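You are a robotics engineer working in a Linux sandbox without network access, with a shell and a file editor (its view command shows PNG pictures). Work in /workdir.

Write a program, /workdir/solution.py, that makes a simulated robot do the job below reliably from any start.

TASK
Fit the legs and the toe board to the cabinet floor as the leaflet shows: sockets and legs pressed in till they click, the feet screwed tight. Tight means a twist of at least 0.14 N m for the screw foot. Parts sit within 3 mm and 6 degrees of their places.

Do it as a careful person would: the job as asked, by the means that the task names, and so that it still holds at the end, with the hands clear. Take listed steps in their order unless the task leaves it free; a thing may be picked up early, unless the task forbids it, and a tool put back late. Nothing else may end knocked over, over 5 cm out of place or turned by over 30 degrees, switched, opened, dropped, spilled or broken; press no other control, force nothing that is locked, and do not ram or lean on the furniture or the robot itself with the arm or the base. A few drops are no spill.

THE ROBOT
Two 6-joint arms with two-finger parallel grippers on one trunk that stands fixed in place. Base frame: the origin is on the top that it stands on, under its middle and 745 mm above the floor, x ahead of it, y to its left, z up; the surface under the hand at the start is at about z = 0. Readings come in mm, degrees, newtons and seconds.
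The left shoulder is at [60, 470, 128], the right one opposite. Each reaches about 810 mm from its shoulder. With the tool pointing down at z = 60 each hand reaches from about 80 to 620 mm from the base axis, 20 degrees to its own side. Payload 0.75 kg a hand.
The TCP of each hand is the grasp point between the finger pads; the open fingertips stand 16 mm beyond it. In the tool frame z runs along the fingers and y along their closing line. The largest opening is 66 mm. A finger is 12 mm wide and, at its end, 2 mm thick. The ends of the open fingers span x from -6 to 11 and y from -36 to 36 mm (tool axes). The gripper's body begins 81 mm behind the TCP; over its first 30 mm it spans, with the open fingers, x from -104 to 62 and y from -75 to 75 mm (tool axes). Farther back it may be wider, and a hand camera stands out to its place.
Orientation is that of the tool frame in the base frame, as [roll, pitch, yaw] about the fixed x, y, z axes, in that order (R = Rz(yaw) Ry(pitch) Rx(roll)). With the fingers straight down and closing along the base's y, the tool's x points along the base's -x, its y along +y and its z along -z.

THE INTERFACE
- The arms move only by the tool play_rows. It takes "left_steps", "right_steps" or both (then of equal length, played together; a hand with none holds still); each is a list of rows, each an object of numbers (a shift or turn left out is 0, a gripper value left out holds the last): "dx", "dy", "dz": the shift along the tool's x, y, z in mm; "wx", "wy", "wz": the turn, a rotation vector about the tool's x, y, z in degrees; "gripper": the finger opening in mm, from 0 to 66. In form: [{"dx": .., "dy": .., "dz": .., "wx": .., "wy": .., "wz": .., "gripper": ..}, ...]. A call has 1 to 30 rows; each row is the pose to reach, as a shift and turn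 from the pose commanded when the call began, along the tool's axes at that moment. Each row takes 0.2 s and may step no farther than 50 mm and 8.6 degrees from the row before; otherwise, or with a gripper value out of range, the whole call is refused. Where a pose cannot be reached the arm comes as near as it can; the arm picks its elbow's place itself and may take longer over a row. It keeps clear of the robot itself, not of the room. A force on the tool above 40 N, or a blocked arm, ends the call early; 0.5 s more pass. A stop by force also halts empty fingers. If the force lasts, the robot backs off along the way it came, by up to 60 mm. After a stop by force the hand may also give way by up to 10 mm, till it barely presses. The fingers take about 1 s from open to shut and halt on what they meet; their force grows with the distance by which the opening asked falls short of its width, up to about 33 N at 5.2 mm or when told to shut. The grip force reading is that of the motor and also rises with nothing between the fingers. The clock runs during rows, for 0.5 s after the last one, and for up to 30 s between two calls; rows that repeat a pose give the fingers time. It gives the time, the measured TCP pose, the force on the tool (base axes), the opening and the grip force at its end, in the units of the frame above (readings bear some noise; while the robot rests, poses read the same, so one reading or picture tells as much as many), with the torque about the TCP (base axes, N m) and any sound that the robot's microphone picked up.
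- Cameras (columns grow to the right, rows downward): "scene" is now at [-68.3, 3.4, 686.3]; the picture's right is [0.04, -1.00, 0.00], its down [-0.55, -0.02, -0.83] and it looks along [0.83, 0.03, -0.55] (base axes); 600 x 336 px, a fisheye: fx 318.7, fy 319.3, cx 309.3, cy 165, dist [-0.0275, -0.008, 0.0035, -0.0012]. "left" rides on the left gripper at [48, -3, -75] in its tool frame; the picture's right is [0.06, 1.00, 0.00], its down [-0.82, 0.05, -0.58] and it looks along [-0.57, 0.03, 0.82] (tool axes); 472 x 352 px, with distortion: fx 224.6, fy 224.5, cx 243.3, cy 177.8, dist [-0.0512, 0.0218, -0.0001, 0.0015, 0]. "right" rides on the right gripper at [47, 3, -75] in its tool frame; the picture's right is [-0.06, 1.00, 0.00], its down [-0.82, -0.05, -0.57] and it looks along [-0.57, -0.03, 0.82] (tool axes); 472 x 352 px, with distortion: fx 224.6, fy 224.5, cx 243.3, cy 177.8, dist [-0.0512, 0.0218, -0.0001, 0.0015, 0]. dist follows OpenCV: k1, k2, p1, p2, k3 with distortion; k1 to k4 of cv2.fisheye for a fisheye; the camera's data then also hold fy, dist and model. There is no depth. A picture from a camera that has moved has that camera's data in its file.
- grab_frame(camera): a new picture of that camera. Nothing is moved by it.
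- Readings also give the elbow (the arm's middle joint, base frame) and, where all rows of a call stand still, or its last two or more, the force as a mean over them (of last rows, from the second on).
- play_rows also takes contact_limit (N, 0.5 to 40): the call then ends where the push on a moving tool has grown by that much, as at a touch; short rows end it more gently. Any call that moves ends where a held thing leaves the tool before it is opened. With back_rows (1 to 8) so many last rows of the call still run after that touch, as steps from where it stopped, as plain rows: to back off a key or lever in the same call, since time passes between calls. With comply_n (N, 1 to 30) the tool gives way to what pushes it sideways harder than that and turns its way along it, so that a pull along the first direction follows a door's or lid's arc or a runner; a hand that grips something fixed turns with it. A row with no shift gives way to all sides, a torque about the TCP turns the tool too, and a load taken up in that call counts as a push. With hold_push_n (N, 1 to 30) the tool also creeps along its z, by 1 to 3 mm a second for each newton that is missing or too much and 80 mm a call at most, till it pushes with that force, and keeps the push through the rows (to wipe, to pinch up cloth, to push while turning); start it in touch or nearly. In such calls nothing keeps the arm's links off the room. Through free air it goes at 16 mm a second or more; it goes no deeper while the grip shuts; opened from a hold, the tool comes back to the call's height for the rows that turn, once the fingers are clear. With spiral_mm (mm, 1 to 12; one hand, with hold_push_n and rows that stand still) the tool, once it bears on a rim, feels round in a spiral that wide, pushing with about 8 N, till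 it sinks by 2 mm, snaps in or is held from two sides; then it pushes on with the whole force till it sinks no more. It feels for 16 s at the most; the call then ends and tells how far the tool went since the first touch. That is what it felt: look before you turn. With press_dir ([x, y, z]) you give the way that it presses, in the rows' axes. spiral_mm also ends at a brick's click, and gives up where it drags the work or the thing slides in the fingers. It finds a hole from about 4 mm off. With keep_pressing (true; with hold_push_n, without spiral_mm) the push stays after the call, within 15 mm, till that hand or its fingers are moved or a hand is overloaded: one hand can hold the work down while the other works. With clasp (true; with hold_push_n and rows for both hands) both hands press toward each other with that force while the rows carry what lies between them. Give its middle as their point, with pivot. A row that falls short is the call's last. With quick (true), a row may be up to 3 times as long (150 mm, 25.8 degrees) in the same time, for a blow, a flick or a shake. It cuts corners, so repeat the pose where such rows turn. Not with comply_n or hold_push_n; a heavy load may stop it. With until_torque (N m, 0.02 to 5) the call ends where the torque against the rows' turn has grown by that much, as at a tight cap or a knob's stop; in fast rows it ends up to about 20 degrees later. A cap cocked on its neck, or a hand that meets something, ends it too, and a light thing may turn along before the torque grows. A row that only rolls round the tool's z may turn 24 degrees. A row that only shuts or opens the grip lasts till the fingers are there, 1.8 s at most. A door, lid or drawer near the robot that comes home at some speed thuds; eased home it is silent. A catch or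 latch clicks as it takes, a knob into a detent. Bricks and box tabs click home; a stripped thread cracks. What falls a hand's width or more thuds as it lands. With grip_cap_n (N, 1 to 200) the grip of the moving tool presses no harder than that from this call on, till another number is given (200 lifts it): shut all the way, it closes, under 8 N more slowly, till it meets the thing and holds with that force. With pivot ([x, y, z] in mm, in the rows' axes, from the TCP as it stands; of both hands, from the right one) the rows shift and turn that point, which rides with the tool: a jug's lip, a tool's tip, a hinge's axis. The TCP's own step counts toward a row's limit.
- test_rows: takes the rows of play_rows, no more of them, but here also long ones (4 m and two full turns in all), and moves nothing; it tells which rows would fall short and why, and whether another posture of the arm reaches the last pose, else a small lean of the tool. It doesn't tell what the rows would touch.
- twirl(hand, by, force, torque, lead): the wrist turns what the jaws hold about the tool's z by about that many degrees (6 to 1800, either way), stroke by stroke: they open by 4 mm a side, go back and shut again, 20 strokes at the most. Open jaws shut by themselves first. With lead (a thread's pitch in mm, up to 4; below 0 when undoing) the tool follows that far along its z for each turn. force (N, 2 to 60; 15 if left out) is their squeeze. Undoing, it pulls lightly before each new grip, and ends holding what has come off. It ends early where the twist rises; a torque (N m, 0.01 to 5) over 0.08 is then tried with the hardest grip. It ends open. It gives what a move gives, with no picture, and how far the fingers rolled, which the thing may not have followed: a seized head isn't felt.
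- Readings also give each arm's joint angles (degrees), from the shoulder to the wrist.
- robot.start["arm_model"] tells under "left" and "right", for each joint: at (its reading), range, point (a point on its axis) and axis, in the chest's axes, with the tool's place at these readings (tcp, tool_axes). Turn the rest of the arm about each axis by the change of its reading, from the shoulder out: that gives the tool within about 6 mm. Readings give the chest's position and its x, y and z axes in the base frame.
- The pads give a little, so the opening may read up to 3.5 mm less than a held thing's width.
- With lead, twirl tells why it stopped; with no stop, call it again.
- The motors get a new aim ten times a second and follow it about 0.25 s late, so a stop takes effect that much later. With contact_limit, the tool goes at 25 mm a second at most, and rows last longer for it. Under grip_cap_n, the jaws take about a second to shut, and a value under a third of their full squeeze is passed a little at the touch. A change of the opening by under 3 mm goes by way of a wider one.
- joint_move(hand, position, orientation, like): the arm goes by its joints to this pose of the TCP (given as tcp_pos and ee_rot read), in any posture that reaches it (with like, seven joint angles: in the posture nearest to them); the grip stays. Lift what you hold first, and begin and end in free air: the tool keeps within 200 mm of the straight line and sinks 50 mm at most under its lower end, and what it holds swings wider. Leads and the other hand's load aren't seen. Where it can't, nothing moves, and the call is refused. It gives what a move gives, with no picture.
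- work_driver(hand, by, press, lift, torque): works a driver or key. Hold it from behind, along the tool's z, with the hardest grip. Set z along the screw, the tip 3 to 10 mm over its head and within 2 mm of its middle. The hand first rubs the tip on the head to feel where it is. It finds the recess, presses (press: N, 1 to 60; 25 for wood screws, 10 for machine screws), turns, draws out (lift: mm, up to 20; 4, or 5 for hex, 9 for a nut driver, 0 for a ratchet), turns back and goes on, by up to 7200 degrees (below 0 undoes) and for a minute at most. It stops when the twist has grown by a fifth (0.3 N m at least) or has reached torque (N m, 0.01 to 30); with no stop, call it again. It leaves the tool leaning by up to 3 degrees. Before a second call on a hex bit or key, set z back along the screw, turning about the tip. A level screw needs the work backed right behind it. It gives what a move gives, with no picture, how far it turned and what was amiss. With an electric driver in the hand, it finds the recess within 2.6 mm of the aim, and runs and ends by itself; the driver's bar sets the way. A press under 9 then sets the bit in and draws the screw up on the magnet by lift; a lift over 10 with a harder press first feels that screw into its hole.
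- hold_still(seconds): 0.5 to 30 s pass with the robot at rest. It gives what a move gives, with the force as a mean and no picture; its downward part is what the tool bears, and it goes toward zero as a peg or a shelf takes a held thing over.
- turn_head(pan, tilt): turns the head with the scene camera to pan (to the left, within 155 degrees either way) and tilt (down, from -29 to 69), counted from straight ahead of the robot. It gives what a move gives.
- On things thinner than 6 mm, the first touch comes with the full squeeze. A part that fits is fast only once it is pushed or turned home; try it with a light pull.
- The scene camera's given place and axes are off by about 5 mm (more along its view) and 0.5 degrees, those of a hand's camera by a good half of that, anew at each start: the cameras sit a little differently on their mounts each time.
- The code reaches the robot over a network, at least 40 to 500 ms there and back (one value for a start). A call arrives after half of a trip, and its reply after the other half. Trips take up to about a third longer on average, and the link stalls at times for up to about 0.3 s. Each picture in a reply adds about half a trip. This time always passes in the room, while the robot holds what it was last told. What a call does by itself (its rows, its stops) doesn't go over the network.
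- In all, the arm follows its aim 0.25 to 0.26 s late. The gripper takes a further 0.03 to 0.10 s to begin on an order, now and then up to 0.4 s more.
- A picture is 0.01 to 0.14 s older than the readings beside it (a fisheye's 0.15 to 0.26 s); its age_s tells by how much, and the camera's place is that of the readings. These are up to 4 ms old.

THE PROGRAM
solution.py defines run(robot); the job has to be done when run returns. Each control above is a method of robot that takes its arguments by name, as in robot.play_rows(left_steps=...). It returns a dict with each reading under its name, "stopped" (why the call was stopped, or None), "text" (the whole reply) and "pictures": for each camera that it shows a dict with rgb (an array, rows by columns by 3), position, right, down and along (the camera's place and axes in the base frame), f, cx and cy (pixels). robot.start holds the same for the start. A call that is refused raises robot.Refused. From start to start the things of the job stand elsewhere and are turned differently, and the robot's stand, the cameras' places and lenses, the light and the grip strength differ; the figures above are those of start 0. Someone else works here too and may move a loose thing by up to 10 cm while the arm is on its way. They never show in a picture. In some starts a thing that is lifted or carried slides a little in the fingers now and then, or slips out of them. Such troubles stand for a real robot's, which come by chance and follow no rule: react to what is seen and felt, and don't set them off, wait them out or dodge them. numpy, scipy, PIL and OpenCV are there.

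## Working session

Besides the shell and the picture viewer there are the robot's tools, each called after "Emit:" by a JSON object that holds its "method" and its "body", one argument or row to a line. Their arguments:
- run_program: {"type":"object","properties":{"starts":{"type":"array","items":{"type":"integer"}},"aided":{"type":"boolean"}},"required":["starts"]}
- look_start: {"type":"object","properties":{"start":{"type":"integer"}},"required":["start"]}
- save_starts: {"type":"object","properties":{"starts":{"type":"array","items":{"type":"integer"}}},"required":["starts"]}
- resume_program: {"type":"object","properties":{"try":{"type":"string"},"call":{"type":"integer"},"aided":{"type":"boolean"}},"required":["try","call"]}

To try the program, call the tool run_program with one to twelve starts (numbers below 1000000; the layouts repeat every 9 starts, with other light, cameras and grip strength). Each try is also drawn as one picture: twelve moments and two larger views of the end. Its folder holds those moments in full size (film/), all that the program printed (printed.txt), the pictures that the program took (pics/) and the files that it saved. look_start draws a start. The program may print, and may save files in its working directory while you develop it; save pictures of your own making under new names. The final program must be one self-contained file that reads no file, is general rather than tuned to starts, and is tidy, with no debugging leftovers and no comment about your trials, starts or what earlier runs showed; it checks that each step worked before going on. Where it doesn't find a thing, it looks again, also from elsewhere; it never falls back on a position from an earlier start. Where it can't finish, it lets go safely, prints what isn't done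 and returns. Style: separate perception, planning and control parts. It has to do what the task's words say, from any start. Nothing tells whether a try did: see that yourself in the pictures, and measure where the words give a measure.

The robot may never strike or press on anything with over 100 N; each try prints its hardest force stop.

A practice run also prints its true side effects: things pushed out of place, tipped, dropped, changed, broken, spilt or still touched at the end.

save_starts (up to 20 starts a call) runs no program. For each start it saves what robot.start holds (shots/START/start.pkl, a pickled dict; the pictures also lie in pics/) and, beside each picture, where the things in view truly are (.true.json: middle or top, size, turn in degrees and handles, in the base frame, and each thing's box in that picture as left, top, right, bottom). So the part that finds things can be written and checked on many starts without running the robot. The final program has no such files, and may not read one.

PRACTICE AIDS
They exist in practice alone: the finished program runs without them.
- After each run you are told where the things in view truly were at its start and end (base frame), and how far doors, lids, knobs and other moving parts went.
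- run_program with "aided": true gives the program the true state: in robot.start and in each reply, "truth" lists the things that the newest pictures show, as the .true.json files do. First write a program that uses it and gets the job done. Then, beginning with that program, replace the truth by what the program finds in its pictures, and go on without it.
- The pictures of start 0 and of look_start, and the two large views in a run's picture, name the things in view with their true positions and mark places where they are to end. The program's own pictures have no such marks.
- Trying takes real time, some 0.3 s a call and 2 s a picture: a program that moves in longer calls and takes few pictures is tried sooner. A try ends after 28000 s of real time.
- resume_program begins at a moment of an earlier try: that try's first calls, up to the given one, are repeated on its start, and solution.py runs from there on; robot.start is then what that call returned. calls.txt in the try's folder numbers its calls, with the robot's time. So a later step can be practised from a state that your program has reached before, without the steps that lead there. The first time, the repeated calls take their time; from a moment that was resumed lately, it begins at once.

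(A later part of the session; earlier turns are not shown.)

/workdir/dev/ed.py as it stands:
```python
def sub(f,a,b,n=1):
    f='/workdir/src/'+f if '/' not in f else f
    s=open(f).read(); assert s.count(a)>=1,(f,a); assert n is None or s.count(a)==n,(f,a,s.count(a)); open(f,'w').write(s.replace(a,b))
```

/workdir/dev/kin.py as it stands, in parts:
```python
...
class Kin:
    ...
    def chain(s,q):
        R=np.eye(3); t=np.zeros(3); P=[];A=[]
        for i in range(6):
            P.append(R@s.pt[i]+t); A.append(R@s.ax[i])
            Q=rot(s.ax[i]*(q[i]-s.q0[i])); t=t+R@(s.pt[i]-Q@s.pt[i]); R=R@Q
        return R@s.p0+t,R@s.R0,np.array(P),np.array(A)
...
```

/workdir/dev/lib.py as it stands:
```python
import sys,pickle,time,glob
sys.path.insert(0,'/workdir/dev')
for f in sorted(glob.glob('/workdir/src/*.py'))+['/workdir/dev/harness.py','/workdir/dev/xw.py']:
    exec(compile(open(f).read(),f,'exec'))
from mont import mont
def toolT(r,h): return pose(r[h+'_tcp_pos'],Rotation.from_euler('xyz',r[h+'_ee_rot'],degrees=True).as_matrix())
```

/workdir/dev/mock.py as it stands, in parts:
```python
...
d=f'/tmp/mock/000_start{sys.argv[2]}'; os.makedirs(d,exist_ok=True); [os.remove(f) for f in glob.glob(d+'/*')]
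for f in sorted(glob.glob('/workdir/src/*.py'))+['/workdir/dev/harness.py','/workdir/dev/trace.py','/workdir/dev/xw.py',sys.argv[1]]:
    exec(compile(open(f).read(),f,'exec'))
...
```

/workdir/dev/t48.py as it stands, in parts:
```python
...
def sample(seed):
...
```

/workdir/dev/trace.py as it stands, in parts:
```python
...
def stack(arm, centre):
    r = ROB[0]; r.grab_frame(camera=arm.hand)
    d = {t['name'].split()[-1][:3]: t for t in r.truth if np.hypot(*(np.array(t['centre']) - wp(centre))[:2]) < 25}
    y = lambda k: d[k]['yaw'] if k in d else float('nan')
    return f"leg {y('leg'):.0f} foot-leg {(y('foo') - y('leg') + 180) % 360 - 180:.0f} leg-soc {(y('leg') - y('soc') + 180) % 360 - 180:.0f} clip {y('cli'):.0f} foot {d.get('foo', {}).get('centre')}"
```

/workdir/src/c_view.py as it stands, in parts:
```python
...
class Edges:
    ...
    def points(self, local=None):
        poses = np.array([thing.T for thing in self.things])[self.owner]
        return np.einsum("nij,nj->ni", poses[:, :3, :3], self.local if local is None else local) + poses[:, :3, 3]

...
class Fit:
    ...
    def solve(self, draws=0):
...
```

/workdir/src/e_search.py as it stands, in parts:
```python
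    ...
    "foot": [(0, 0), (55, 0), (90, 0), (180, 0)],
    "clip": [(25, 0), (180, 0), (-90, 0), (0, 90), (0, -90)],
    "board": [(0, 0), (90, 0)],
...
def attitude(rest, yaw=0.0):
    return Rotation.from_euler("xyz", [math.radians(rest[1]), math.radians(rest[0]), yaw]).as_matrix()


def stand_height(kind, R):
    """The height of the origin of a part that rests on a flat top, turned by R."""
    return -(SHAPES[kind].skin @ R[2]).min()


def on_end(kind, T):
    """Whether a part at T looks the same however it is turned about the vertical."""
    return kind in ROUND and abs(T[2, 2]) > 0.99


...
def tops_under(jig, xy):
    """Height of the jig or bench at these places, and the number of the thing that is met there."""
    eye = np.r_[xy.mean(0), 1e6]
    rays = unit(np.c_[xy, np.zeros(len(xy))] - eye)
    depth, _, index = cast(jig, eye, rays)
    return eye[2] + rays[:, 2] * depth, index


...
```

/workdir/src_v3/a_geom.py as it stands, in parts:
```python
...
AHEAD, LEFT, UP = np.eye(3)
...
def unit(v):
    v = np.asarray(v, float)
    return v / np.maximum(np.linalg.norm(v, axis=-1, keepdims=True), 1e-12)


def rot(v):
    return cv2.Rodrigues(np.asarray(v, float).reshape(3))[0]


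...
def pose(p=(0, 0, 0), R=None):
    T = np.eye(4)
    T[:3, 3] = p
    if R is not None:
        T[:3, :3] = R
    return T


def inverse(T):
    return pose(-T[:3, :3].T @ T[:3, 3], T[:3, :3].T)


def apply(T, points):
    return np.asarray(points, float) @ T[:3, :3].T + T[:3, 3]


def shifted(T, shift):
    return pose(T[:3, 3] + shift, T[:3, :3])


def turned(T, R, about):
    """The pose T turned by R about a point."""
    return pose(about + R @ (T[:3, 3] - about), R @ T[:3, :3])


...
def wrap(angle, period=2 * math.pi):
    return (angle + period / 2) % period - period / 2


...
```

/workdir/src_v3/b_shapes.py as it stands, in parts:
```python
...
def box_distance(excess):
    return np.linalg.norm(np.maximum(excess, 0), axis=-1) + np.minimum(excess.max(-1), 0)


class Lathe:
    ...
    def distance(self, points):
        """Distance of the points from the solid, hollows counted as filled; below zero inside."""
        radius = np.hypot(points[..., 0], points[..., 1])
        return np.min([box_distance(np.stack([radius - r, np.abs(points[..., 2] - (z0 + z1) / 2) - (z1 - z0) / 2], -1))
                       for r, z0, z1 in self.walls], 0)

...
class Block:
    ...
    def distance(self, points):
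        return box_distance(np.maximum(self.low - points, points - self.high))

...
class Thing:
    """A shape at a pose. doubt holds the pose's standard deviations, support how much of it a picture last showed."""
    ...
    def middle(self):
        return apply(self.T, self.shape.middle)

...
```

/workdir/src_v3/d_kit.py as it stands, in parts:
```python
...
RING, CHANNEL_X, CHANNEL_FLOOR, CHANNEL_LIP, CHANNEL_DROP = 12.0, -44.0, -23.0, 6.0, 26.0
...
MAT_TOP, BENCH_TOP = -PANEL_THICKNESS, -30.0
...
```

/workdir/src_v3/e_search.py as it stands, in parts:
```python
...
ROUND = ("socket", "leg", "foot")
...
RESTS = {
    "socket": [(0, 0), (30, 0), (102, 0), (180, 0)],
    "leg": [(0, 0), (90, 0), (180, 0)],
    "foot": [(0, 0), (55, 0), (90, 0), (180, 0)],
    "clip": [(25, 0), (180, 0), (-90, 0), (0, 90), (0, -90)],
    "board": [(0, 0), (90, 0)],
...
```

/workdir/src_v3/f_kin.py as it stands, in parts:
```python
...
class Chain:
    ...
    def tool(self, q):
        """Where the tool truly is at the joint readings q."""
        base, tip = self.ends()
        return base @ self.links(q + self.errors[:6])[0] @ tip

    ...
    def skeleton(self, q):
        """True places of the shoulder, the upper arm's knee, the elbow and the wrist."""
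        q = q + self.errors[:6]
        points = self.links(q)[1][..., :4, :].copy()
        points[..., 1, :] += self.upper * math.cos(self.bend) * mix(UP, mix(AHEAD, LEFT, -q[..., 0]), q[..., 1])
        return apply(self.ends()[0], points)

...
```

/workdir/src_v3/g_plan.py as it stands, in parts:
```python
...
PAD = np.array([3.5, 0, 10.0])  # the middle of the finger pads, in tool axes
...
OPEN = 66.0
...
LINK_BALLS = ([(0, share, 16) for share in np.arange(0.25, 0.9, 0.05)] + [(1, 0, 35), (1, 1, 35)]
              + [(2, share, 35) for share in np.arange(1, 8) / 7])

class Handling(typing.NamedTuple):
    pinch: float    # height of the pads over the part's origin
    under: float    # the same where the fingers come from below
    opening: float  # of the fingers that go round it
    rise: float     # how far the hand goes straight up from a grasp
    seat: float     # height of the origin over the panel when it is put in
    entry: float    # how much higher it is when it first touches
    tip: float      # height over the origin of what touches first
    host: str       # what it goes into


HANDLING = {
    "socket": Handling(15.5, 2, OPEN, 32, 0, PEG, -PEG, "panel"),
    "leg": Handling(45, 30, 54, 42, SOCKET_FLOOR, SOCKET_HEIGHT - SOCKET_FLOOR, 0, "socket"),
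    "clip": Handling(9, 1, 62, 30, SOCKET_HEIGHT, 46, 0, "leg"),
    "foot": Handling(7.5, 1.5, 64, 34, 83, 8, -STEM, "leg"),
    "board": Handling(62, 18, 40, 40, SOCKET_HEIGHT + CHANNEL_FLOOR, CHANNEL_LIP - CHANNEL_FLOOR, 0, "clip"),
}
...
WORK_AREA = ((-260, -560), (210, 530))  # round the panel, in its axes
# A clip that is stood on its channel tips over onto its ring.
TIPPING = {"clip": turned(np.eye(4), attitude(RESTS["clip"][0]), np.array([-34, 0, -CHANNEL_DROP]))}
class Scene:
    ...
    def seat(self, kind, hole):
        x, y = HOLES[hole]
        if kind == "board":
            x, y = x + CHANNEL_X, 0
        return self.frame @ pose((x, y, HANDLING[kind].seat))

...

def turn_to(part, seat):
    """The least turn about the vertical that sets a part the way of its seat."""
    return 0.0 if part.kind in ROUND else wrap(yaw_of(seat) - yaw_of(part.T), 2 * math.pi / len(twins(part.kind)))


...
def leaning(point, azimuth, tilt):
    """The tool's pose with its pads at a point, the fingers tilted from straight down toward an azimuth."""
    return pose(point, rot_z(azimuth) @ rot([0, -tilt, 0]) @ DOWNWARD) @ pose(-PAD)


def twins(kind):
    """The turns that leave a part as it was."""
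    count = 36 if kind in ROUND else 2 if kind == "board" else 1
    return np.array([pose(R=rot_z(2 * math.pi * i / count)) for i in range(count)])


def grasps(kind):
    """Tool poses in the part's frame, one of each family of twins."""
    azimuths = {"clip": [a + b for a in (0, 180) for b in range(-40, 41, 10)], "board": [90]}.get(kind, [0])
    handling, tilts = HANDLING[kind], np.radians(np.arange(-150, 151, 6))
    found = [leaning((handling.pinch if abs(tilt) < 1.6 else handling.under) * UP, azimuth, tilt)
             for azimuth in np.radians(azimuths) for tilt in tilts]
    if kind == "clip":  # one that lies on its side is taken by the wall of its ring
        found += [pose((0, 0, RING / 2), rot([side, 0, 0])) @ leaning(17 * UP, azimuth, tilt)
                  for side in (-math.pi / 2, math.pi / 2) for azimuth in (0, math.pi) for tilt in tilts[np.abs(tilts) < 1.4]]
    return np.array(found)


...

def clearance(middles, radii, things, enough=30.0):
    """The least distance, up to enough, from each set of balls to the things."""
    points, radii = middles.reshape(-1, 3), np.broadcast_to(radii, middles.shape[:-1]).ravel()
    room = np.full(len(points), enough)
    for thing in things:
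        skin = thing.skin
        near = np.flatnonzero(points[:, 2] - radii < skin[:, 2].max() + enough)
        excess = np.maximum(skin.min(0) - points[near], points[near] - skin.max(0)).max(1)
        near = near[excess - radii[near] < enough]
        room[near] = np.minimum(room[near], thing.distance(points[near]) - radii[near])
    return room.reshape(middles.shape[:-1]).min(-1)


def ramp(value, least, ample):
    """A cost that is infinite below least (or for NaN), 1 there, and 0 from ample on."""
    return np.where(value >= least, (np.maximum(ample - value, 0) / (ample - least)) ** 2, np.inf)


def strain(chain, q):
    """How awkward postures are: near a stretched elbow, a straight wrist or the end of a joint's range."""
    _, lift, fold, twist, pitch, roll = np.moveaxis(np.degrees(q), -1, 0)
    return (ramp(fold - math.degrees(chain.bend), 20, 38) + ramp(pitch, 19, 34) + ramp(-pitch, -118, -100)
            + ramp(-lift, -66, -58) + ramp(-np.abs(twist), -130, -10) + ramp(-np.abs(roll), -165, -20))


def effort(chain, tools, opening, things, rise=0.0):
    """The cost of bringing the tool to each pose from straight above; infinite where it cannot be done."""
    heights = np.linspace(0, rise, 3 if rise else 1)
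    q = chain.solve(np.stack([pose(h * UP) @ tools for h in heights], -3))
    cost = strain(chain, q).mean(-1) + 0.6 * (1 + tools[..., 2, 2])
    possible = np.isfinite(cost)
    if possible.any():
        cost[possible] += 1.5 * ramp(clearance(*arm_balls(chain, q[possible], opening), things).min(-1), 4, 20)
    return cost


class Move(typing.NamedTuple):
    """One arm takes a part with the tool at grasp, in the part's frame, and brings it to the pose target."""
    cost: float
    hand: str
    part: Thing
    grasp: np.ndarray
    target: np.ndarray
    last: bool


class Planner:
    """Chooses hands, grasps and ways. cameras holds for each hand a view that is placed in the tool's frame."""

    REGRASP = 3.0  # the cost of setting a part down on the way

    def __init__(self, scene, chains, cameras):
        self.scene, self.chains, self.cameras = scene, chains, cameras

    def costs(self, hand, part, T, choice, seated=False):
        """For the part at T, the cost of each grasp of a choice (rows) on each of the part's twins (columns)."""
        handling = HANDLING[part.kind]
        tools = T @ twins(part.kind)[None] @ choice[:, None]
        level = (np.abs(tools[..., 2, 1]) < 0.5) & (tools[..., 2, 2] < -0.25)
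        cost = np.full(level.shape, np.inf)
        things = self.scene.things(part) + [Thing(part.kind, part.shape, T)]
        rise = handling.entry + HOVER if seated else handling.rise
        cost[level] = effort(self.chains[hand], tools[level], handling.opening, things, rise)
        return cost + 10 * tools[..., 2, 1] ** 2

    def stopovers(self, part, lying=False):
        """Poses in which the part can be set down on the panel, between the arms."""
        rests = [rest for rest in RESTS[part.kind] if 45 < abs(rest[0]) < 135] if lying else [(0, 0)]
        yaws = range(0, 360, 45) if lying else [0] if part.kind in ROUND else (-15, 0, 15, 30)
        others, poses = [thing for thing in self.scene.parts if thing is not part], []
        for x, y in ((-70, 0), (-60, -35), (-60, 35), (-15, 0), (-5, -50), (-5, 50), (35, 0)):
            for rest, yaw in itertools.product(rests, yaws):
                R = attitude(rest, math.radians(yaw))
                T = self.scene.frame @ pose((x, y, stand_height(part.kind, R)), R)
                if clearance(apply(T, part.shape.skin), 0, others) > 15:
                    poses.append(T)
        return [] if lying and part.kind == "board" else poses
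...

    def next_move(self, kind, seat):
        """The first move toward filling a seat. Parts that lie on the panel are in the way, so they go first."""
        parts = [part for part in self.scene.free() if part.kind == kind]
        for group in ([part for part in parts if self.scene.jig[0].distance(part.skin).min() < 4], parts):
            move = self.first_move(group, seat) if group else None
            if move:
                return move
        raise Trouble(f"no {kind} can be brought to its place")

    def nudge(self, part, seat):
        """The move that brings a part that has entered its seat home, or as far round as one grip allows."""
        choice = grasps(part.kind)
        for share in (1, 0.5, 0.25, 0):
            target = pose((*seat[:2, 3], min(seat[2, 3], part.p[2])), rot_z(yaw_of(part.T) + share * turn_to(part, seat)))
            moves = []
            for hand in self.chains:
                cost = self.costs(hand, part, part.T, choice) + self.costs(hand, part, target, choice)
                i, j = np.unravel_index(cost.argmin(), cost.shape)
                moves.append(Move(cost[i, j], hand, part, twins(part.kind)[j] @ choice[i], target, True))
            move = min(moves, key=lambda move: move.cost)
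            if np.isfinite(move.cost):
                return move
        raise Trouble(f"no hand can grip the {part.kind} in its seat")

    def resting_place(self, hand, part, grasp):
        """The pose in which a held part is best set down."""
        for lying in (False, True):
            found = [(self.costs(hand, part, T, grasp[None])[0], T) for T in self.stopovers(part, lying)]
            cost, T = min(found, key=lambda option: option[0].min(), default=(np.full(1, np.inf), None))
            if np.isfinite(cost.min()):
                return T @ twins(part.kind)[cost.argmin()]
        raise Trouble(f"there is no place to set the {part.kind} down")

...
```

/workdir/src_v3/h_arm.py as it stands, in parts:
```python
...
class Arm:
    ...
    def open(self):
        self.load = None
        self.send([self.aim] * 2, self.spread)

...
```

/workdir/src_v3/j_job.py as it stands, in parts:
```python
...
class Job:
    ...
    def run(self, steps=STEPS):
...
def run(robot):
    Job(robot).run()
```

```bash
cd /workdir/dev; export OMP_NUM_THREADS=1 OPENBLAS_NUM_THREADS=1; cat > /tmp/e.py <<'E'
import sys; sys.path.insert(0,'/workdir/dev')
from ed import sub
s=open('/workdir/src/g_plan.py').read()
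def between(a,b): return s[s.index(a):s.index(b)]
sub('g_plan.py',between('def grasps(kind):','def clearance('),'''def pinches(point, openings, tilts, azimuths=(0,), turn=(0, 0, 0)):
    """Grasps with the pads at a point of a part, closing along its y unless they are turned. Angles are in degrees."""
    frame = pose(point, rot(np.radians(turn)))
    return [Grasp(frame @ leaning((0, 0, 0), azimuth, tilt), opening)
            for opening in openings for azimuth in np.radians(azimuths) for tilt in np.radians(tilts)]


def firm_grasps(kind):
    """The grasps with which a part can be put in, one of each family of twins."""
    azimuths = {"clip": [a + b for a in (0, 180) for b in range(-40, 41, 10)], "board": [90]}.get(kind, [0])
    return pinches(HANDLING[kind].pinch * UP, [HANDLING[kind].opening], range(-90, 91, 6), azimuths)


def makeshift_grasps(kind):
    """Further grasps, to get a part out of a tight spot or to turn it over."""
    above, below, both, over = range(-90, 91, 10), range(100, 261, 10), (0, 180), (90, 0, 0)
    if kind == "socket":  # by its wall, by its flange, and over the height of its wall
        return (pinches(15.5 * UP, [54], above) + pinches(2 * UP, [OPEN, 61], below)
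                + pinches(19 * AHEAD + 13 * UP, [56, 48], range(30, 151, 15), both, over))
    if kind == "leg":
        return [grasp for height in (12, 30, 45, 57) for grasp in pinches(height * UP, [54, 41], [*above, *below])]
    if kind == "foot":  # by its head, by its stem, and over the height of its head
        return (pinches(7.5 * UP, [57], above) + pinches(1.5 * UP, [64, 57], below) + pinches(-11 * UP, [44, 31], below)
                + pinches(18 * AHEAD + 7 * UP, [34, 24], range(30, 151, 15), both, over))
    if kind == "clip":  # by its ring, over the height of its ring, and across or along its channel
        wide = [a + b for a in both for b in range(-60, 61, 20)]
        return (pinches(9 * UP, [53], above, wide) + pinches(UP, [62, 53], below, wide)
                + [grasp for side in (90, -90) for grasp in
                   pinches(RING / 2 * UP + 17 * LEFT * np.sign(side), [32, 22], range(-80, 81, 10), both, (-side, 0, 0))]
                + pinches(CHANNEL_X * AHEAD - 12 * UP, [40, 29], [*above, *below], (90, 270))
                + pinches(-36 * AHEAD - 8 * UP, [52, 40], [*above, *below], both))
    return pinches(18 * UP, [40], below, [90])


def arm_balls(chain, q, opening, load=()):
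    """Middles and radii of balls that outline the arm, the hand and a load given as points in tool axes."""
    balls = np.vstack([HAND_BALLS, *(np.c_[points, np.zeros((len(points), 2))] for points in load)])
    middles, T, joints = balls[:, :3] + np.multiply.outer(opening, balls[:, 4:] * LEFT), chain.tool(q), chain.skeleton(q)
    hand = middles @ T[..., :3, :3].swapaxes(-1, -2) + T[..., None, :3, 3]
    links = [joints[..., i, :] + share * (joints[..., i + 1, :] - joints[..., i, :]) for i, share, _ in LINK_BALLS]
    return np.concatenate([hand, np.stack(links, -2)], -2), np.r_[balls[:, 3], [radius for _, _, radius in LINK_BALLS]]


''')
sub('g_plan.py','''

class Handling(typing.NamedTuple):
    pinch: float    # height of the pads over the part's origin
    under: float    # the same where the fingers come from below
''','''# Sections of a finger: z, least and greatest x, least and greatest y from its pad, and the radius of the balls there.
SECTIONS = [(16, -1.5, 8.4, 0, 2, -3), (4, -6, 11, 1, 7, 0), (-8, -10, 13, 2.5, 12, 0), (-21, -15, 16, 4, 18, 0),
            (-40, -22, 26, 6, 30, 0), (-60, -29, 26, 7, 36, 0)]
# Balls that outline the shut hand: middle in tool axes, radius, and the share of the opening by which they move along y.
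HAND_BALLS = np.array([(x, side * y, z, radius, side / 2) for z, back, front, inner, outer, radius in SECTIONS
                       for x in (back, front) for y in (inner, outer) for side in (1, -1)]
                      + [(x, y, -81, 2, 0) for x in np.linspace(-104, 62, 6) for y in np.linspace(-75, 75, 5)]
                      + [(x, y, -111, 2, 0) for x in (-104, 62) for y in (-75, 0, 75)]
                      + [(50, 0, -77, 15, 0), (0, 0, -145, 45, 0)])


class Grasp(typing.NamedTuple):
    T: np.ndarray   # the tool's pose in the part's frame
    opening: float  # of the fingers as they go round the part


class Handling(typing.NamedTuple):
    pinch: float    # height of the pads over the part's origin
''')
sub('g_plan.py','''    rise: float     # how far the hand goes straight up from a grasp
''','''    rise: float     # how far the hand goes straight up from a grasp
    slide: float    # how far the part may have slid down in the fingers
''')
sub('g_plan.py','Handling(15.5, 2, OPEN, 32, 0','Handling(15.5, OPEN, 32, 12, 0')
sub('g_plan.py','Handling(45, 30, 54, 42, ','Handling(45, 54, 42, 26, ')
sub('g_plan.py','Handling(9, 1, 62, 30, ','Handling(9, 62, 30, 12, ')
sub('g_plan.py','Handling(7.5, 1.5, 64, 34, ','Handling(7.5, 64, 34, 12, ')
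sub('g_plan.py','Handling(62, 18, 40, 40, ','Handling(62, 40, 40, 24, ')
sub('g_plan.py','''        cost[possible] += 1.5 * ramp(clearance(*arm_balls(chain, q[possible], opening), things).min(-1), 4, 20)''','''        balls = arm_balls(chain, q[possible], np.broadcast_to(opening, cost.shape)[possible, None])
        cost[possible] += 1.5 * ramp(clearance(*balls, things).min(-1), 4, 20)''')
s=open('/workdir/src/g_plan.py').read()
sub('g_plan.py',between('class Move(','    def next_move('),'''class Move(typing.NamedTuple):
    """One arm takes a part with a grasp and brings it to the pose target."""
    cost: float
    hand: str
    part: Thing
    grasp: Grasp
    target: np.ndarray
    last: bool


class Planner:
    """Chooses hands, grasps and ways. cameras holds for each hand a view that is placed in the tool's frame."""

    REGRASP = 3.0    # the cost of setting a part down on the way
    MAKESHIFT = 0.7  # that of a grasp that is not firm

    def __init__(self, scene, chains, cameras):
        self.scene, self.chains, self.cameras = scene, chains, cameras

    def costs(self, hand, part, T, grasps, seated=False):
        """For the part at T, the cost of each of the grasps (rows) on each of the part's twins (columns)."""
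        handling, (poses, openings) = HANDLING[part.kind], map(np.array, zip(*grasps))
        tools = T @ twins(part.kind)[None] @ poses[:, None]
        level = (np.abs(tools[..., 2, 1]) < 0.5) & (tools[..., 2, 2] < -0.25)
        cost = np.full(level.shape, np.inf)
        things = self.scene.things(part) + [Thing(part.kind, part.shape, T)]
        rise = handling.entry + handling.slide if seated else handling.rise
        cost[level] = effort(self.chains[hand], tools[level], openings[np.nonzero(level)[0]], things, rise)
        return cost + 10 * tools[..., 2, 1] ** 2

    def move(self, hand, part, grasp, target, last, cost=0.0):
        """The move with the best twins of a grasp and of a target."""
        take, leave = (twins(part.kind)[self.costs(hand, part, T, [grasp], seated).argmin()]
                       for T, seated in ((part.T, False), (target, last)))
        return Move(cost, hand, part, Grasp(take @ grasp.T, grasp.opening), target @ leave @ inverse(take), last)

    def stopovers(self, part, lying=False):
        """Poses in which the part can be set down on the panel, between the arms."""
        others, poses = [thing for thing in self.scene.parts if thing is not part], []
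        for rest in (RESTS[part.kind][1:] if part.kind != "board" else []) if lying else [(0, 0)]:
            yaws = [0] if on_end(part.kind, attitude(rest)) or not lying and part.kind == "board" and 0 else range(0, 360, 45) if lying else (-15, 0, 15, 30)
            for (x, y), yaw in itertools.product(STOPOVERS, yaws):
                R = attitude(rest, math.radians(yaw))
                T = self.scene.frame @ pose((x, y, stand_height(part.kind, R)), R)
                if clearance(apply(T, part.shape.skin), 0, others) > 15:
                    poses.append(T)
        return poses

    def search(self, parts, seat, makeshift, stopovers):
        """The first move of the cheapest way of one of the parts to the seat, over up to four of the stopovers."""
        model, firm = parts[0], firm_grasps(parts[0].kind)
        grasps, hands = firm + makeshift, list(self.chains)
        penalty = self.MAKESHIFT * (np.arange(len(grasps)) >= len(firm))

        def table(placed, seated=False):
            return np.array([[self.costs(hand, part, T, grasps, seated).min(1) for hand in hands] for part, T in placed])

        take, put = table((part, part.T) for part in parts), table([(model, seat)], True)
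        put[..., len(firm):], further = np.inf, np.zeros(1)
        if stopovers:
            laid = table((model, T) for T in stopovers)
            left = table((model, settled(model.kind, T)) for T in stopovers) if model.kind in TIPPING else laid
            put, further = np.vstack([put, laid]), np.r_[0, np.full(len(stopovers), np.inf)]
            for _ in range(4):
                onward = (put + further[:, None, None]).min(0) + penalty
                further[1:] = (left + onward).min((1, 2)) + self.REGRASP
        onward = put + further[:, None, None]
        total = take + onward.min(0) + penalty
        which, hand, grasp = np.unravel_index(total.argmin(), total.shape)
        target = onward[:, hand, grasp].argmin()
        return self.move(hands[hand], parts[which], grasps[grasp], [seat, *stopovers][target], target == 0, total.min())

    def first_move(self, parts, seat):
        """The first move toward the seat, or None. Longer and more awkward ways are only searched where needed."""
        model = parts[0]
        move = self.search(parts, seat, [], [])
        if move.cost > (1e9 if model.kind == "board" else self.REGRASP + 1.5):
            move = self.search(parts, seat, [], self.stopovers(model))
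        if not np.isfinite(move.cost):
            move = self.search(parts, seat, makeshift_grasps(model.kind), self.stopovers(model) + self.stopovers(model, True))
        return move if np.isfinite(move.cost) else None

''')
sub('g_plan.py',' or not lying and part.kind == "board" and 0 else',' else')
sub('g_plan.py','''# A clip that is stood''','''STOPOVERS = ((-70, 0), (-60, -35), (-60, 35), (-15, 0), (-5, -50), (-5, 50), (35, 0))
# A clip that is stood''')
sub('g_plan.py','''def turn_to(part, seat):''','''def settled(kind, T):
    """The pose in which a part comes to rest that is let go at T."""
    return T @ TIPPING[kind] if kind in TIPPING and T[2, 2] > 0.99 else T


def turn_to(part, seat):''')
sub('g_plan.py','''        choice = grasps(part.kind)
''','''        grasps = firm_grasps(part.kind)
''')
sub('g_plan.py','''self.costs(hand, part, part.T, choice) + self.costs(hand, part, target, choice)''','''self.costs(hand, part, part.T, grasps) + self.costs(hand, part, target, grasps)''')
sub('g_plan.py','''                moves.append(Move(cost[i, j], hand, part, twins(part.kind)[j] @ choice[i], target, True))''','''                grasp = Grasp(twins(part.kind)[j] @ grasps[i].T, grasps[i].opening)
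                moves.append(Move(cost[i, j], hand, part, grasp, target, True))''')
sub('g_plan.py','grasp[None])[0]','[grasp])[0]')
E
python3 /tmp/e.py; cat > t61.py <<'E'
import sys; A=sys.argv[1:]; sys.argv=sys.argv[:1]
exec(open('t48.py').read())
for seed in eval(A[0]):
    w,p,kind,hole,rest=sample(seed); t=time.process_time(); seat=w.scene.seat(kind,hole)
    m=w.planner.first_move([p],seat)
    print(seed,kind,hole,rest,p.middle.round(),'HOPELESS' if m is None else f'{m.hand} {m.cost:.1f} last {m.last} pad {apply(m.grasp.T,PAD).round()} op {m.grasp.opening} to {m.target[2,:3].round(1)}',f'{time.process_time()-t:.1f}s',flush=True)
E
python3 t61.py "2,14,30,42,50,54,70,74,82,123,128" > /tmp/a.txt & python3 t61.py "98,110,114,118,130,138,170,194,198,177,199"; wait; cat /tmp/a.txt
```

```text
98 clip 0 (0, 90) [432. -60.  52.] right 19.9 last False pad [-44.   0. -12.] op 40 to [0. 1. 0.] 24.2s
110 clip 1 (0, 90) [ 461. -149.   64.] right 18.8 last False pad [ 0. 17.  6.] op 32 to [1. 0. 0.] 24.6s
114 clip 0 (0, -90) [516.  73.  52.] HOPELESS 22.0s
118 clip 0 (0, 90) [490.  41.  52.] left 20.8 last False pad [ 0. 17.  6.] op 32 to [0. 1. 0.] 24.4s
130 clip 1 (180, 0) [ 478. -296.   31.] right 15.6 last False pad [0. 0. 1.] op 53 to [1. 0. 0.] 24.8s
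138 clip 1 (0, 90) [ 467. -238.   64.] right 18.2 last False pad [ 0. 17.  6.] op 32 to [1. 0. 0.] 23.6s
170 clip 1 (0, 90) [612.  29.  52.] HOPELESS 24.6s
194 clip 1 (180, 0) [ 384. -116.   31.] right 19.7 last False pad [0. 0. 1.] op 53 to [1. 0. 0.] 24.8s
198 clip 0 (0, -90) [404.  -8.  52.] right 14.9 last False pad [  0. -17.   6.] op 32 to [ 0. -1.  0.] 25.0s
177 leg 2 (90, 0) [597. 295.  28.] left 6.9 last False pad [ 0.  0. 12.] op 54 to [-1.  0.  0.] 17.5s
199 foot 1 (180, 0) [479. 302.  29.] left 10.6 last False pad [  0.   0. -11.] op 44 to [ 1.  -0.2  0. ] 19.3s
2 clip 1 (25, 0) [516. -10.  40.] left 6.9 last False pad [-36.   0.  -8.] op 52 to [0. 0. 1.] 25.0s
14 clip 0 (0, 90) [430. 128.  52.] right 13.2 last False pad [ 0. 17.  6.] op 32 to [1. 0. 0.] 23.9s
30 clip 0 (0, 90) [491.  89.  52.] left 13.7 last False pad [ 0. 17.  6.] op 32 to [0. 1. 0.] 21.5s
42 clip 0 (0, 90) [509.  31.  52.] left 24.2 last False pad [-44.   0. -12.] op 40 to [-0.  0. -1.] 24.1s
50 clip 1 (0, 90) [405. -25.  52.] right 17.9 last False pad [ 0. 17.  6.] op 32 to [1. 0. 0.] 24.5s
54 clip 0 (180, 0) [486. 119.  49.] left 14.8 last False pad [-36.   0.  -8.] op 52 to [-0.  0. -1.] 23.1s
70 clip 1 (180, 0) [ 476. -303.   31.] right 18.6 last False pad [-36.   0.  -8.] op 52 to [1. 0. 0.] 24.6s
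74 clip 0 (180, 0) [440.  20.  49.] left 20.1 last False pad [-44.   0. -12.] op 40 to [ 0. -1.  0.] 24.7s
82 clip 1 (0, 90) [ 394. -212.   34.] right 18.8 last False pad [ 0. 17.  6.] op 32 to [1. 0. 0.] 26.8s
123 foot 3 (90, 0) [560. 148.  54.] left 9.1 last False pad [-16.   9.   7.] op 24 to [-0.5  0.9  0. ] 19.0s
128 socket 3 (102, 0) [669. -47.  37.] HOPELESS 19.0s
```

```bash
cd /workdir/dev; export OMP_NUM_THREADS=1 OPENBLAS_NUM_THREADS=1; python3 - <<'E'
import sys; sys.path.insert(0,'/workdir/dev')
from ed import sub
sub('e_search.py','(0, 90), (0, -90)]','(-7, 90), (-7, -90)]')
E
cat > t62.py <<'E'
import sys; A=sys.argv[1:]; sys.argv=sys.argv[:1]
exec(open('t48.py').read())
def tdesc(w,h,T):
    d=T[:3,3]-w.arms[h].chain.shoulder; z=T[:3,2]
    return f"t{math.degrees(math.acos(-z[2])):.0f}/{math.degrees(wrap(math.atan2(z[1],z[0])-math.atan2(d[1],d[0]))):.0f}"
def chain(w,p,seat,label):
    o=[]
    for k in range(6):
        m=w.planner.first_move([p],seat)
        if m is None: o.append('HOPELESS'); break
        o.append(f"{m.hand[0]} {m.cost:.1f} pad{apply(m.grasp.T,PAD).round().astype(int).tolist()}/{m.grasp.opening:.0f} {tdesc(w,m.hand,p.T@m.grasp.T)}>{tdesc(w,m.hand,m.target@m.grasp.T)} up{m.target[2,:3].round(1).tolist()}@{(m.target[:2,3]).round().astype(int).tolist()}")
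        if m.last: break
        p.T=settled(p.kind,m.target)
    print(label,*o,sep='\n     ',flush=True)
if A:
  for seed in eval(A[0]):
    w,p,kind,hole,rest=sample(seed); chain(w,p,w.scene.seat(kind,hole),f'{seed} {kind} {hole} {rest} {p.middle.round()}')
E
python3 t62.py "98,42,130" > /tmp/a.txt & python3 t62.py "14,74,114,170"; wait; cat /tmp/a.txt
```

```text
14 clip 0 (-7, 90) [430. 128.  49.]
     r 13.1 pad[0, 17, 6]/32 t43/26>t40/-53 up[1.0, 0.0, 0.0]@[460, 35]
     r 7.7 pad[0, 0, 9]/62 t36/39>t36/-52 up[1.0, 0.0, 0.0]@[460, 35]
     l 3.0 pad[0, 0, 9]/62 t72/45>t18/-135 up[0.0, 0.0, 1.0]@[475, 175]
74 clip 0 (180, 0) [440.  20.  49.]
     l 20.2 pad[-44, 0, -12]/40 t40/-29>t50/40 up[0.1, -1.0, 0.0]@[460, 35]
     r 13.6 pad[0, -17, 6]/32 t33/39>t50/-54 up[1.0, 0.0, 0.0]@[460, 35]
     l 7.4 pad[0, 0, 9]/62 t30/-43>t30/43 up[1.0, 0.0, 0.0]@[460, 105]
     l 3.3 pad[0, 0, 9]/62 t72/40>t18/-135 up[0.0, 0.0, 1.0]@[475, 175]
114 clip 0 (-7, -90) [516.  73.  49.]
     HOPELESS
170 clip 1 (-7, 90) [612.  29.  49.]
     HOPELESS
98 clip 0 (-7, 90) [508. 132.  49.]
     l 27.3 pad[-44, 0, -12]/29 t7/51>t7/-1 up[0.1, 1.0, 0.0]@[450, 70]
     l 19.5 pad[0, 17, 6]/32 t27/1>t27/-90 up[0.1, 1.0, 0.0]@[450, 70]
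     r 13.9 pad[0, 17, 6]/32 t43/-10>t40/38 up[1.0, 0.0, 0.0]@[450, 70]
     l 8.4 pad[0, -17, 6]/32 t20/-46>t20/43 up[1.0, 0.0, 0.0]@[460, 105]
     l 3.6 pad[0, 0, 9]/62 t72/-52>t18/-135 up[0.0, 0.0, 1.0]@[475, 175]
42 clip 0 (-7, 90) [510.  31.  49.]
     r 31.7 pad[0, 17, 6]/32 t57/-56>t57/-52 up[0.1, 1.0, 0.0]@[460, 35]
     l 24.0 pad[-44, 0, -12]/40 t41/-32>t50/43 up[-0.0, 0.0, -1.0]@[450, 70]
     r 17.1 pad[-36, 0, -8]/52 t50/34>t40/-10 up[1.0, 0.0, 0.0]@[460, 105]
     l 10.4 pad[0, 0, 9]/62 t36/-94>t36/43 up[1.0, 0.0, 0.0]@[460, 105]
     l 5.0 pad[0, 0, 9]/62 t73/37>t18/-125 up[0.0, 0.0, 1.0]@[475, 175]
130 clip 1 (180, 0) [ 478. -296.   31.]
     r 15.6 pad[0, 0, 1]/53 t40/-24>t50/35 up[1.0, 0.0, 0.0]@[460, 105]
     l 7.9 pad[0, 0, 9]/62 t61/-55>t30/-94 up[0.0, 0.0, 1.0]@[450, 70]
     l 1.4 pad[0, 0, 9]/62 t18/52>t42/41 up[0.0, 0.0, 1.0]@[475, -35]
```

```bash
cd /workdir/dev; export OMP_NUM_THREADS=1 OPENBLAS_NUM_THREADS=1; cat > /tmp/p.py <<'E'
import sys; sys.argv=sys.argv[:1]
exec(open('t48.py').read())
import cProfile,pstats
w,p,kind,hole,rest=sample(98)
cProfile.run('w.planner.first_move([p],w.scene.seat(kind,hole))','/tmp/prof')
pstats.Stats('/tmp/prof').sort_stats('tottime').print_stats(10)
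print(len(firm_grasps('clip')),len(makeshift_grasps('clip')),len(w.planner.stopovers(p,True)))
E
python3 /tmp/p.py | tail -20; sed -n '/def solve/,/def drift/p' ../src/f_kin.py | head -50
```

```text
         4016805 function calls in 24.931 seconds

   Ordered by: internal time
   List reduced from 164 to 10 due to restriction <10>

   ncalls  tottime  percall  cumtime  percall filename:lineno(function)
   343492   11.155    0.000   11.155    0.000 {method 'reduce' of 'numpy.ufunc' objects}
     1237    6.730    0.005   21.669    0.018 /workdir/src/g_plan.py:204(clearance)
    28196    0.610    0.000    3.610    0.000 /workdir/src/b_shapes.py:91(distance)
      970    0.598    0.001   24.409    0.025 /workdir/src/g_plan.py:260(costs)
      957    0.550    0.001    1.470    0.002 /workdir/src/g_plan.py:195(arm_balls)
    22780    0.525    0.000    2.934    0.000 /workdir/src/b_shapes.py:30(distance)
    61712    0.518    0.000    0.530    0.000 /workdir/src/a_geom.py:50(apply)
    87526    0.484    0.000    4.987    0.000 /workdir/src/b_shapes.py:13(box_distance)
    23990    0.433    0.000    0.433    0.000 /workdir/src/f_kin.py:13(mix)


558 1166 192
    def solve(self, T):
        """The joint readings, elbow up, at which the tool truly is at T; NaN where it is out of reach."""
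        base, tip = self.ends()
        T = inverse(base) @ T @ inverse(tip)
        y, z = T[..., :3, 1], T[..., :3, 2]
        wrist = T[..., :3, 3] - self.reach * z - self.shoulder
        span, waist = np.linalg.norm(wrist, axis=-1), -np.arctan2(wrist[..., 1], wrist[..., 0])
        with np.errstate(invalid="ignore"):
            fold = self.bend + np.arccos((span ** 2 - self.upper ** 2 - self.fore ** 2) / (2 * self.upper * self.fore))
            rise = np.arccos((span ** 2 + self.upper ** 2 - self.fore ** 2) / (2 * self.upper * span))
        lift = np.arccos(wrist[..., 2] / span) - rise - self.bend
        out, side = mix(AHEAD, LEFT, -waist), mix(LEFT, AHEAD, waist)
        fore, under = mix(UP, out, lift + fold), mix(out, -UP, lift + fold)
        twist, pitch = np.arctan2(-dot(z, side), dot(z, under)), np.arccos(np.clip(dot(z, fore), -1, 1))
        hinge = mix(side, under, twist)
        roll = np.arctan2(dot(y, np.cross(hinge, z)), dot(y, hinge))
        return np.stack([waist, lift, fold, twist, pitch, roll], -1) - self.errors[:6]

    def skeleton(self, q):
        """True places of the shoulder, the upper arm's knee, the elbow and the wrist."""
        q = q + self.errors[:6]
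        points = self.links(q)[1][..., :4, :].copy()
        points[..., 1, :] += self.upper * math.cos(self.bend) * mix(UP, mix(AHEAD, LEFT, -q[..., 0]), q[..., 1])
        return apply(self.ends()[0], points)

    def slopes(self, q):
        T, J = self.jacobian(q + self.errors[:6])
        base = np.eye(6)
        base[:3, 3:] = np.cross(np.eye(3), T[:3, 3] - self.shoulder).T
        return np.hstack([J, np.kron(np.eye(2), T[:3, :3]), base])

    def tool_cov(self, q):
        H = self.slopes(q)
        return H @ self.cov @ H.T

    def drift(self, distance):
```

```bash
cd /workdir/dev; export OMP_NUM_THREADS=1 OPENBLAS_NUM_THREADS=1; cat > /tmp/e.py <<'E'
import sys; sys.path.insert(0,'/workdir/dev')
from ed import sub
s=open('/workdir/src/g_plan.py').read()
def between(a,b): return s[s.index(a):s.index(b)]
sub('g_plan.py',between('    points, radii = middles.reshape(-1, 3)','        room[near] = np.minimum'),'''    points, radii = middles.reshape(-1, 3), np.broadcast_to(radii, middles.shape[:-1]).ravel()
    room, lows, highs = np.full(len(points), enough), points.T - (radii + enough), points.T + (radii + enough)
    for thing in things:
        skin = thing.skin
        near = np.flatnonzero(lows[2] < skin[:, 2].max())
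        for axis in (0, 1):
            near = near[(lows[axis, near] < skin[:, axis].max()) & (highs[axis, near] > skin[:, axis].min())]
''')
sub('g_plan.py','clearance(*balls, things).min(-1)','clearance(*balls, things, 20.0).min(-1)')
sub('b_shapes.py','''    return np.linalg.norm(np.maximum(excess, 0), axis=-1) + np.minimum(excess.max(-1), 0)''','''    """Distance from a box, given by how far points lie beyond its faces along each axis."""
    return np.sqrt(sum(np.maximum(e, 0) ** 2 for e in excess)) + np.minimum(np.maximum.reduce(excess), 0)''')
sub('b_shapes.py','''box_distance(np.stack([radius - r, np.abs(points[..., 2] - (z0 + z1) / 2) - (z1 - z0) / 2], -1))
                       for r, z0, z1 in self.walls], 0)''','''box_distance([radius - r, np.maximum(z0 - height, height - z1)]) for r, z0, z1 in self.walls], 0)''')
sub('b_shapes.py','radius = np.hypot(points[..., 0], points[..., 1])','radius, height = np.hypot(points[:, 0], points[:, 1]), points[:, 2]')
sub('b_shapes.py','''box_distance(np.maximum(self.low - points, points - self.high))''','''box_distance([np.maximum(low - x, x - high) for x, low, high in zip(points.T, self.low, self.high)])''')
s=open('/workdir/src/g_plan.py').read()
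sub('g_plan.py',between('    def stopovers(','    def search('),'''    def stopovers(self, part, lying=False):
        """Poses in which the part can be set down: upright between the arms, or also lying and wherever there is room."""
        others, poses = [thing for thing in self.scene.parts if thing is not part], []
        for rest in [(0, 0), *RESTS[part.kind][1:]] if lying and part.kind != "board" else [(0, 0)]:
            yaws = [0] if on_end(part.kind, attitude(rest)) else range(0, 360, 30) if lying else (-15, 0, 15, 30)
            for place, yaw in itertools.product(CLEARINGS if lying else STOPOVERS, yaws):
                R = attitude(rest, math.radians(yaw))
                centring = R @ part.shape.middle * [1, 1, 0] * lying
                T = self.scene.frame @ pose(place - centring + stand_height(part.kind, R) * UP, R)
                if clearance(apply(T, part.shape.skin), 0, others) > 15:
                    poses.append(T)
        return poses

''')
sub('g_plan.py','''STOPOVERS = ((-70, 0), (-60, -35), (-60, 35), (-15, 0), (-5, -50), (-5, 50), (35, 0))''','''# Where a part may be set down, in the panel's axes: to change hands, and to be turned over.
STOPOVERS = [(x, y, 0) for x, y in ((-70, 0), (-60, -35), (-60, 35), (-15, 0), (-5, -50), (-5, 50), (35, 0))]
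CLEARINGS = [(-75, 0, 0), (-30, -25, 0), (-30, 25, 0), (20, 0, 0), (72, -262, -5), (-45, 212, MAT_TOP), (-125, -230, MAT_TOP)]''')
E
python3 /tmp/e.py; python3 /tmp/p.py | tail -16;python3 t62.py "98,42,130" > /tmp/a.txt & python3 t62.py "14,74,114,170"; wait; cat /tmp/a.txt
```

```text
   List reduced from 166 to 10 due to restriction <10>

   ncalls  tottime  percall  cumtime  percall filename:lineno(function)
     2085    5.529    0.003   12.310    0.006 /workdir/src/g_plan.py:206(clearance)
     1609    1.441    0.001    3.311    0.002 /workdir/src/g_plan.py:197(arm_balls)
   478138    1.242    0.000    1.242    0.000 {method 'reduce' of 'numpy.ufunc' objects}
     1834    1.202    0.001   18.459    0.010 /workdir/src/g_plan.py:262(costs)
    41350    0.964    0.000    0.964    0.000 /workdir/src/f_kin.py:13(mix)
   103908    0.837    0.000    0.857    0.000 /workdir/src/a_geom.py:50(apply)
    47114    0.785    0.000    0.785    0.000 {method 'nonzero' of 'numpy.ndarray' objects}
   489626    0.762    0.000    0.762    0.000 /workdir/src/b_shapes.py:15(<genexpr>)
    38368    0.690    0.000    1.977    0.000 /workdir/src/b_shapes.py:31(distance)
    47432    0.645    0.000    1.707    0.000 /workdir/src/b_shapes.py:91(distance)


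558 1166 408
14 clip 0 (-7, 90) [430. 128.  49.]
     l 10.5 pad[0, 17, 6]/32 t23/130>t60/-50 up[1.0, 0.0, 0.0]@[483, 95]
     l 3.2 pad[0, 0, 9]/62 t72/39>t18/-135 up[0.0, 0.0, 1.0]@[475, 175]
74 clip 0 (180, 0) [440.  20.  49.]
     r 16.8 pad[-36, 0, -8]/52 t20/-45>t20/-45 up[-0.0, 0.0, -1.0]@[411, -160]
     r 12.1 pad[-36, 0, -8]/52 t30/136>t60/-74 up[1.0, 0.0, 0.0]@[401, -164]
     r 6.1 pad[0, 0, 9]/62 t36/110>t54/-56 up[0.0, 0.0, 1.0]@[429, 70]
     l 1.4 pad[0, 0, 9]/62 t37/49>t12/-145 up[0.0, 0.0, 1.0]@[475, 175]
114 clip 0 (-7, -90) [516.  73.  49.]
     HOPELESS
170 clip 1 (-7, 90) [612.  29.  49.]
     HOPELESS
98 clip 0 (-7, 90) [508. 132.  49.]
     l 16.5 pad[-44, 0, -12]/29 t7/51>t7/-128 up[0.1, 1.0, 0.0]@[458, 280]
     l 8.9 pad[0, 17, 6]/32 t43/56>t40/-36 up[1.0, 0.0, 0.0]@[469, 278]
     l 3.4 pad[0, 0, 9]/62 t72/54>t18/-135 up[0.0, 0.0, 1.0]@[475, 175]
42 clip 0 (-7, 90) [510.  31.  49.]
     r 22.3 pad[0, 17, 6]/32 t57/-56>t57/-71 up[0.1, 1.0, 0.0]@[405, -174]
     r 14.3 pad[0, 17, 6]/32 t43/111>t40/-27 up[1.0, 0.0, 0.0]@[592, -199]
     r 9.2 pad[0, 0, 9]/62 t61/70>t30/26 up[0.0, 0.0, 1.0]@[445, 54]
     l 4.1 pad[0, 0, 9]/62 t47/-42>t72/36 up[0.0, 0.0, 1.0]@[475, 175]
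130 clip 1 (180, 0) [ 478. -296.   31.]
     r 13.1 pad[0, 0, 1]/53 t40/-23>t50/-103 up[1.0, 0.0, 0.0]@[398, -166]
     r 5.9 pad[0, 0, 9]/62 t60/80>t30/139 up[0.0, 0.0, 1.0]@[411, -160]
     r 0.9 pad[0, 0, 9]/62 t4/68>t24/-36 up[0.0, 0.0, 1.0]@[475, -35]
```

```bash
cd /workdir/dev; export OMP_NUM_THREADS=1 OPENBLAS_NUM_THREADS=1; sed -i 's/(-125, -230, MAT_TOP)/(-125, -262, MAT_TOP)/' ../src/g_plan.py; cat > /tmp/p.py <<'E'
import sys; sys.argv=sys.argv[:1]
exec(open('t48.py').read())
for seed in (114,170,128):
    w,p,kind,hole,rest=sample(seed); G=firm_grasps(kind)+makeshift_grasps(kind)
    print(seed,p.T.round(2)[:3].tolist())
    for h in ('left','right'):
        c=w.planner.costs(h,p,p.T,G).min(1); ok=np.flatnonzero(np.isfinite(c))
        print(h,len(ok),[(apply(G[i].T,PAD).round().tolist(),G[i].opening,round(c[i],1),round(math.degrees(math.acos(-(p.T@G[i].T)[2,2])))) for i in ok[np.argsort(c[ok])][:5]])
E
python3 /tmp/p.py
```

```text
114 [[-0.61, -0.07, 0.79, 512.21], [-0.78, -0.1, -0.61, 56.66], [0.12, -0.99, 0.0, 51.36]]
left 0 []
right 0 []
170 [[0.98, -0.12, -0.17, 626.29], [-0.17, 0.02, -0.99, 19.85], [0.12, 0.99, 0.0, 51.36]]
left 0 []
right 0 []
128 [[0.18, -0.52, -0.83, 675.5], [-0.11, -0.85, 0.51, -50.94], [-0.98, 0.0, -0.21, 38.17]]
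left 0 []
right 0 []
```

```bash
cd /workdir/dev; export OMP_NUM_THREADS=1 OPENBLAS_NUM_THREADS=1; cat > /tmp/p.py <<'E'
import sys; sys.argv=sys.argv[:1]
exec(open('t48.py').read())
for seed in (114,170,128):
    w,p,kind,hole,rest=sample(seed); G=firm_grasps(kind)+makeshift_grasps(kind)
    for h in ('left','right'):
        ch=w.arms[h].chain; out=[]
        for g in G:
          for tw_ in twins(kind)[::3]:
            T=p.T@tw_@g.T
            if T[2,2]>-0.25 or abs(T[2,1])>0.5: continue
            q=ch.solve(T)
            if not np.isfinite(strain(ch,q)): continue
            b=arm_balls(ch,q,g.opening); r=[(clearance(*b,[t]),t.kind) for t in w.scene.things()]
            out.append((min(r),apply(g.T,PAD).round().tolist(),g.opening,round(math.degrees(math.acos(-T[2,2])))))
        out.sort(key=lambda o:-o[0][0]); print(seed,h,len(out),[(round(o[0][0],1),o[0][1],*o[1:]) for o in out[:4]])
E
python3 /tmp/p.py
```

```text
114 left 28 [(np.float64(-1.6), 'leg', [-44.0, 0.0, -12.0], 40, 21), (np.float64(-1.6), 'leg', [-44.0, 0.0, -12.0], 29, 21), (np.float64(-7.7), 'easel', [-44.0, 0.0, -12.0], 40, 12), (np.float64(-7.7), 'easel', [-44.0, 0.0, -12.0], 29, 12)]
114 right 2 [(np.float64(-9.8), 'leg', [0.0, -17.0, 6.0], 32, 43), (np.float64(-9.8), 'leg', [0.0, -17.0, 6.0], 22, 43)]
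170 left 8 [(np.float64(-4.4), 'panel', [0.0, 17.0, 6.0], 32, 57), (np.float64(-4.4), 'panel', [0.0, 17.0, 6.0], 22, 57), (np.float64(-6.8), 'mat', [0.0, 17.0, 6.0], 32, 67), (np.float64(-6.8), 'mat', [0.0, 17.0, 6.0], 22, 67)]
170 right 8 [(np.float64(-3.7), 'clip', [-44.0, 0.0, -12.0], 29, 60), (np.float64(-8.6), 'leg', [-44.0, 0.0, -12.0], 40, 60), (np.float64(-8.8), 'backdrop', [-44.0, 0.0, -12.0], 40, 70), (np.float64(-8.8), 'backdrop', [-44.0, 0.0, -12.0], 29, 70)]
128 left 0 []
128 right 44 [(np.float64(0.0), 'tray', [19.0, 0.0, 13.0], 56, 46), (np.float64(0.0), 'tray', [19.0, 0.0, 13.0], 48, 46), (np.float64(-0.9), 'panel', [19.0, 0.0, 13.0], 56, 61), (np.float64(-0.9), 'panel', [19.0, 0.0, 13.0], 48, 61)]
```

```bash
cd /workdir/dev; export OMP_NUM_THREADS=1 OPENBLAS_NUM_THREADS=1; cat > t63.py <<'E'
import sys,collections; A=sys.argv[1:]; sys.argv=sys.argv[:1]
exec(open('t48.py').read())
def rolled(seed):
    w,p,kind,hole,rest=sample(seed); rng=np.random.default_rng(seed+1000); sc=w.scene
    if kind in ROUND and 80<rest[0]<110 and rng.random()<0.6:
        d=unit(np.cross(p.T[:3,2],UP))*rng.choice([-1,1]); T0=p.T; th=sc.things(p)
        for k in range(120):
            p.T=shifted(T0,k*d)
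            if clearance(p.skin+1.0*UP,0,th)<0.5: p.T=shifted(T0,(k-1-rng.uniform(0,4))*d); return w,p,kind,hole,rest,'rolled'
            if abs(tops_under(sc.jig,p.middle[None,:2])[0][0]-p.skin[:,2].min())>1.5: break
        p.T=T0
    return w,p,kind,hole,rest,''
if A:
  N=collections.Counter(); H=collections.defaultdict(list)
  for seed in range(int(A[0]),int(A[1])):
    w,p,kind,hole,rest,how=rolled(seed); G=firm_grasps(kind)+makeshift_grasps(kind)
    c=min(w.planner.costs(h,p,p.T,G).min() for h in ('left','right')); N[kind,rest,how]+=1
    if not np.isfinite(c): H[kind,rest,how].append((seed,*p.middle[:2].round().astype(int).tolist()))
  for k in sorted(N): print(k,len(H[k]),'/',N[k],H[k][:6])
E
time python3 t63.py 0 800
```

```text
('clip', (-90, 0), '') 0 / 43 []
('clip', (-7, -90), '') 1 / 35 [(114, 516, 73)]
('clip', (-7, 90), '') 2 / 41 [(170, 612, 29), (458, 546, 12)]
('clip', (25, 0), '') 1 / 42 [(570, 485, 22)]
('clip', (180, 0), '') 2 / 39 [(234, 595, 124), (754, 546, 51)]
('foot', (0, 0), '') 1 / 51 [(315, 658, 118)]
('foot', (55, 0), '') 3 / 48 [(247, 545, 57), (463, 542, 176), (691, 574, 14)]
('foot', (90, 0), '') 1 / 35 [(415, 522, -6)]
('foot', (90, 0), 'rolled') 0 / 14 []
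('foot', (180, 0), '') 0 / 52 []
('leg', (0, 0), '') 0 / 64 []
('leg', (90, 0), '') 1 / 35 [(253, 625, 122)]
('leg', (90, 0), 'rolled') 4 / 29 [(333, 493, 142), (501, 590, 316), (685, 586, 314), (733, 559, 317)]
('leg', (180, 0), '') 0 / 72 []
('socket', (0, 0), '') 0 / 46 []
('socket', (30, 0), '') 0 / 55 []
('socket', (102, 0), '') 3 / 46 [(128, 669, -47), (380, 684, -86), (700, 667, 175)]
('socket', (102, 0), 'rolled') 1 / 4 [(768, 708, -92)]
('socket', (180, 0), '') 0 / 49 []
real	0m58.955s
user	0m57.227s
sys	0m1.712s
```

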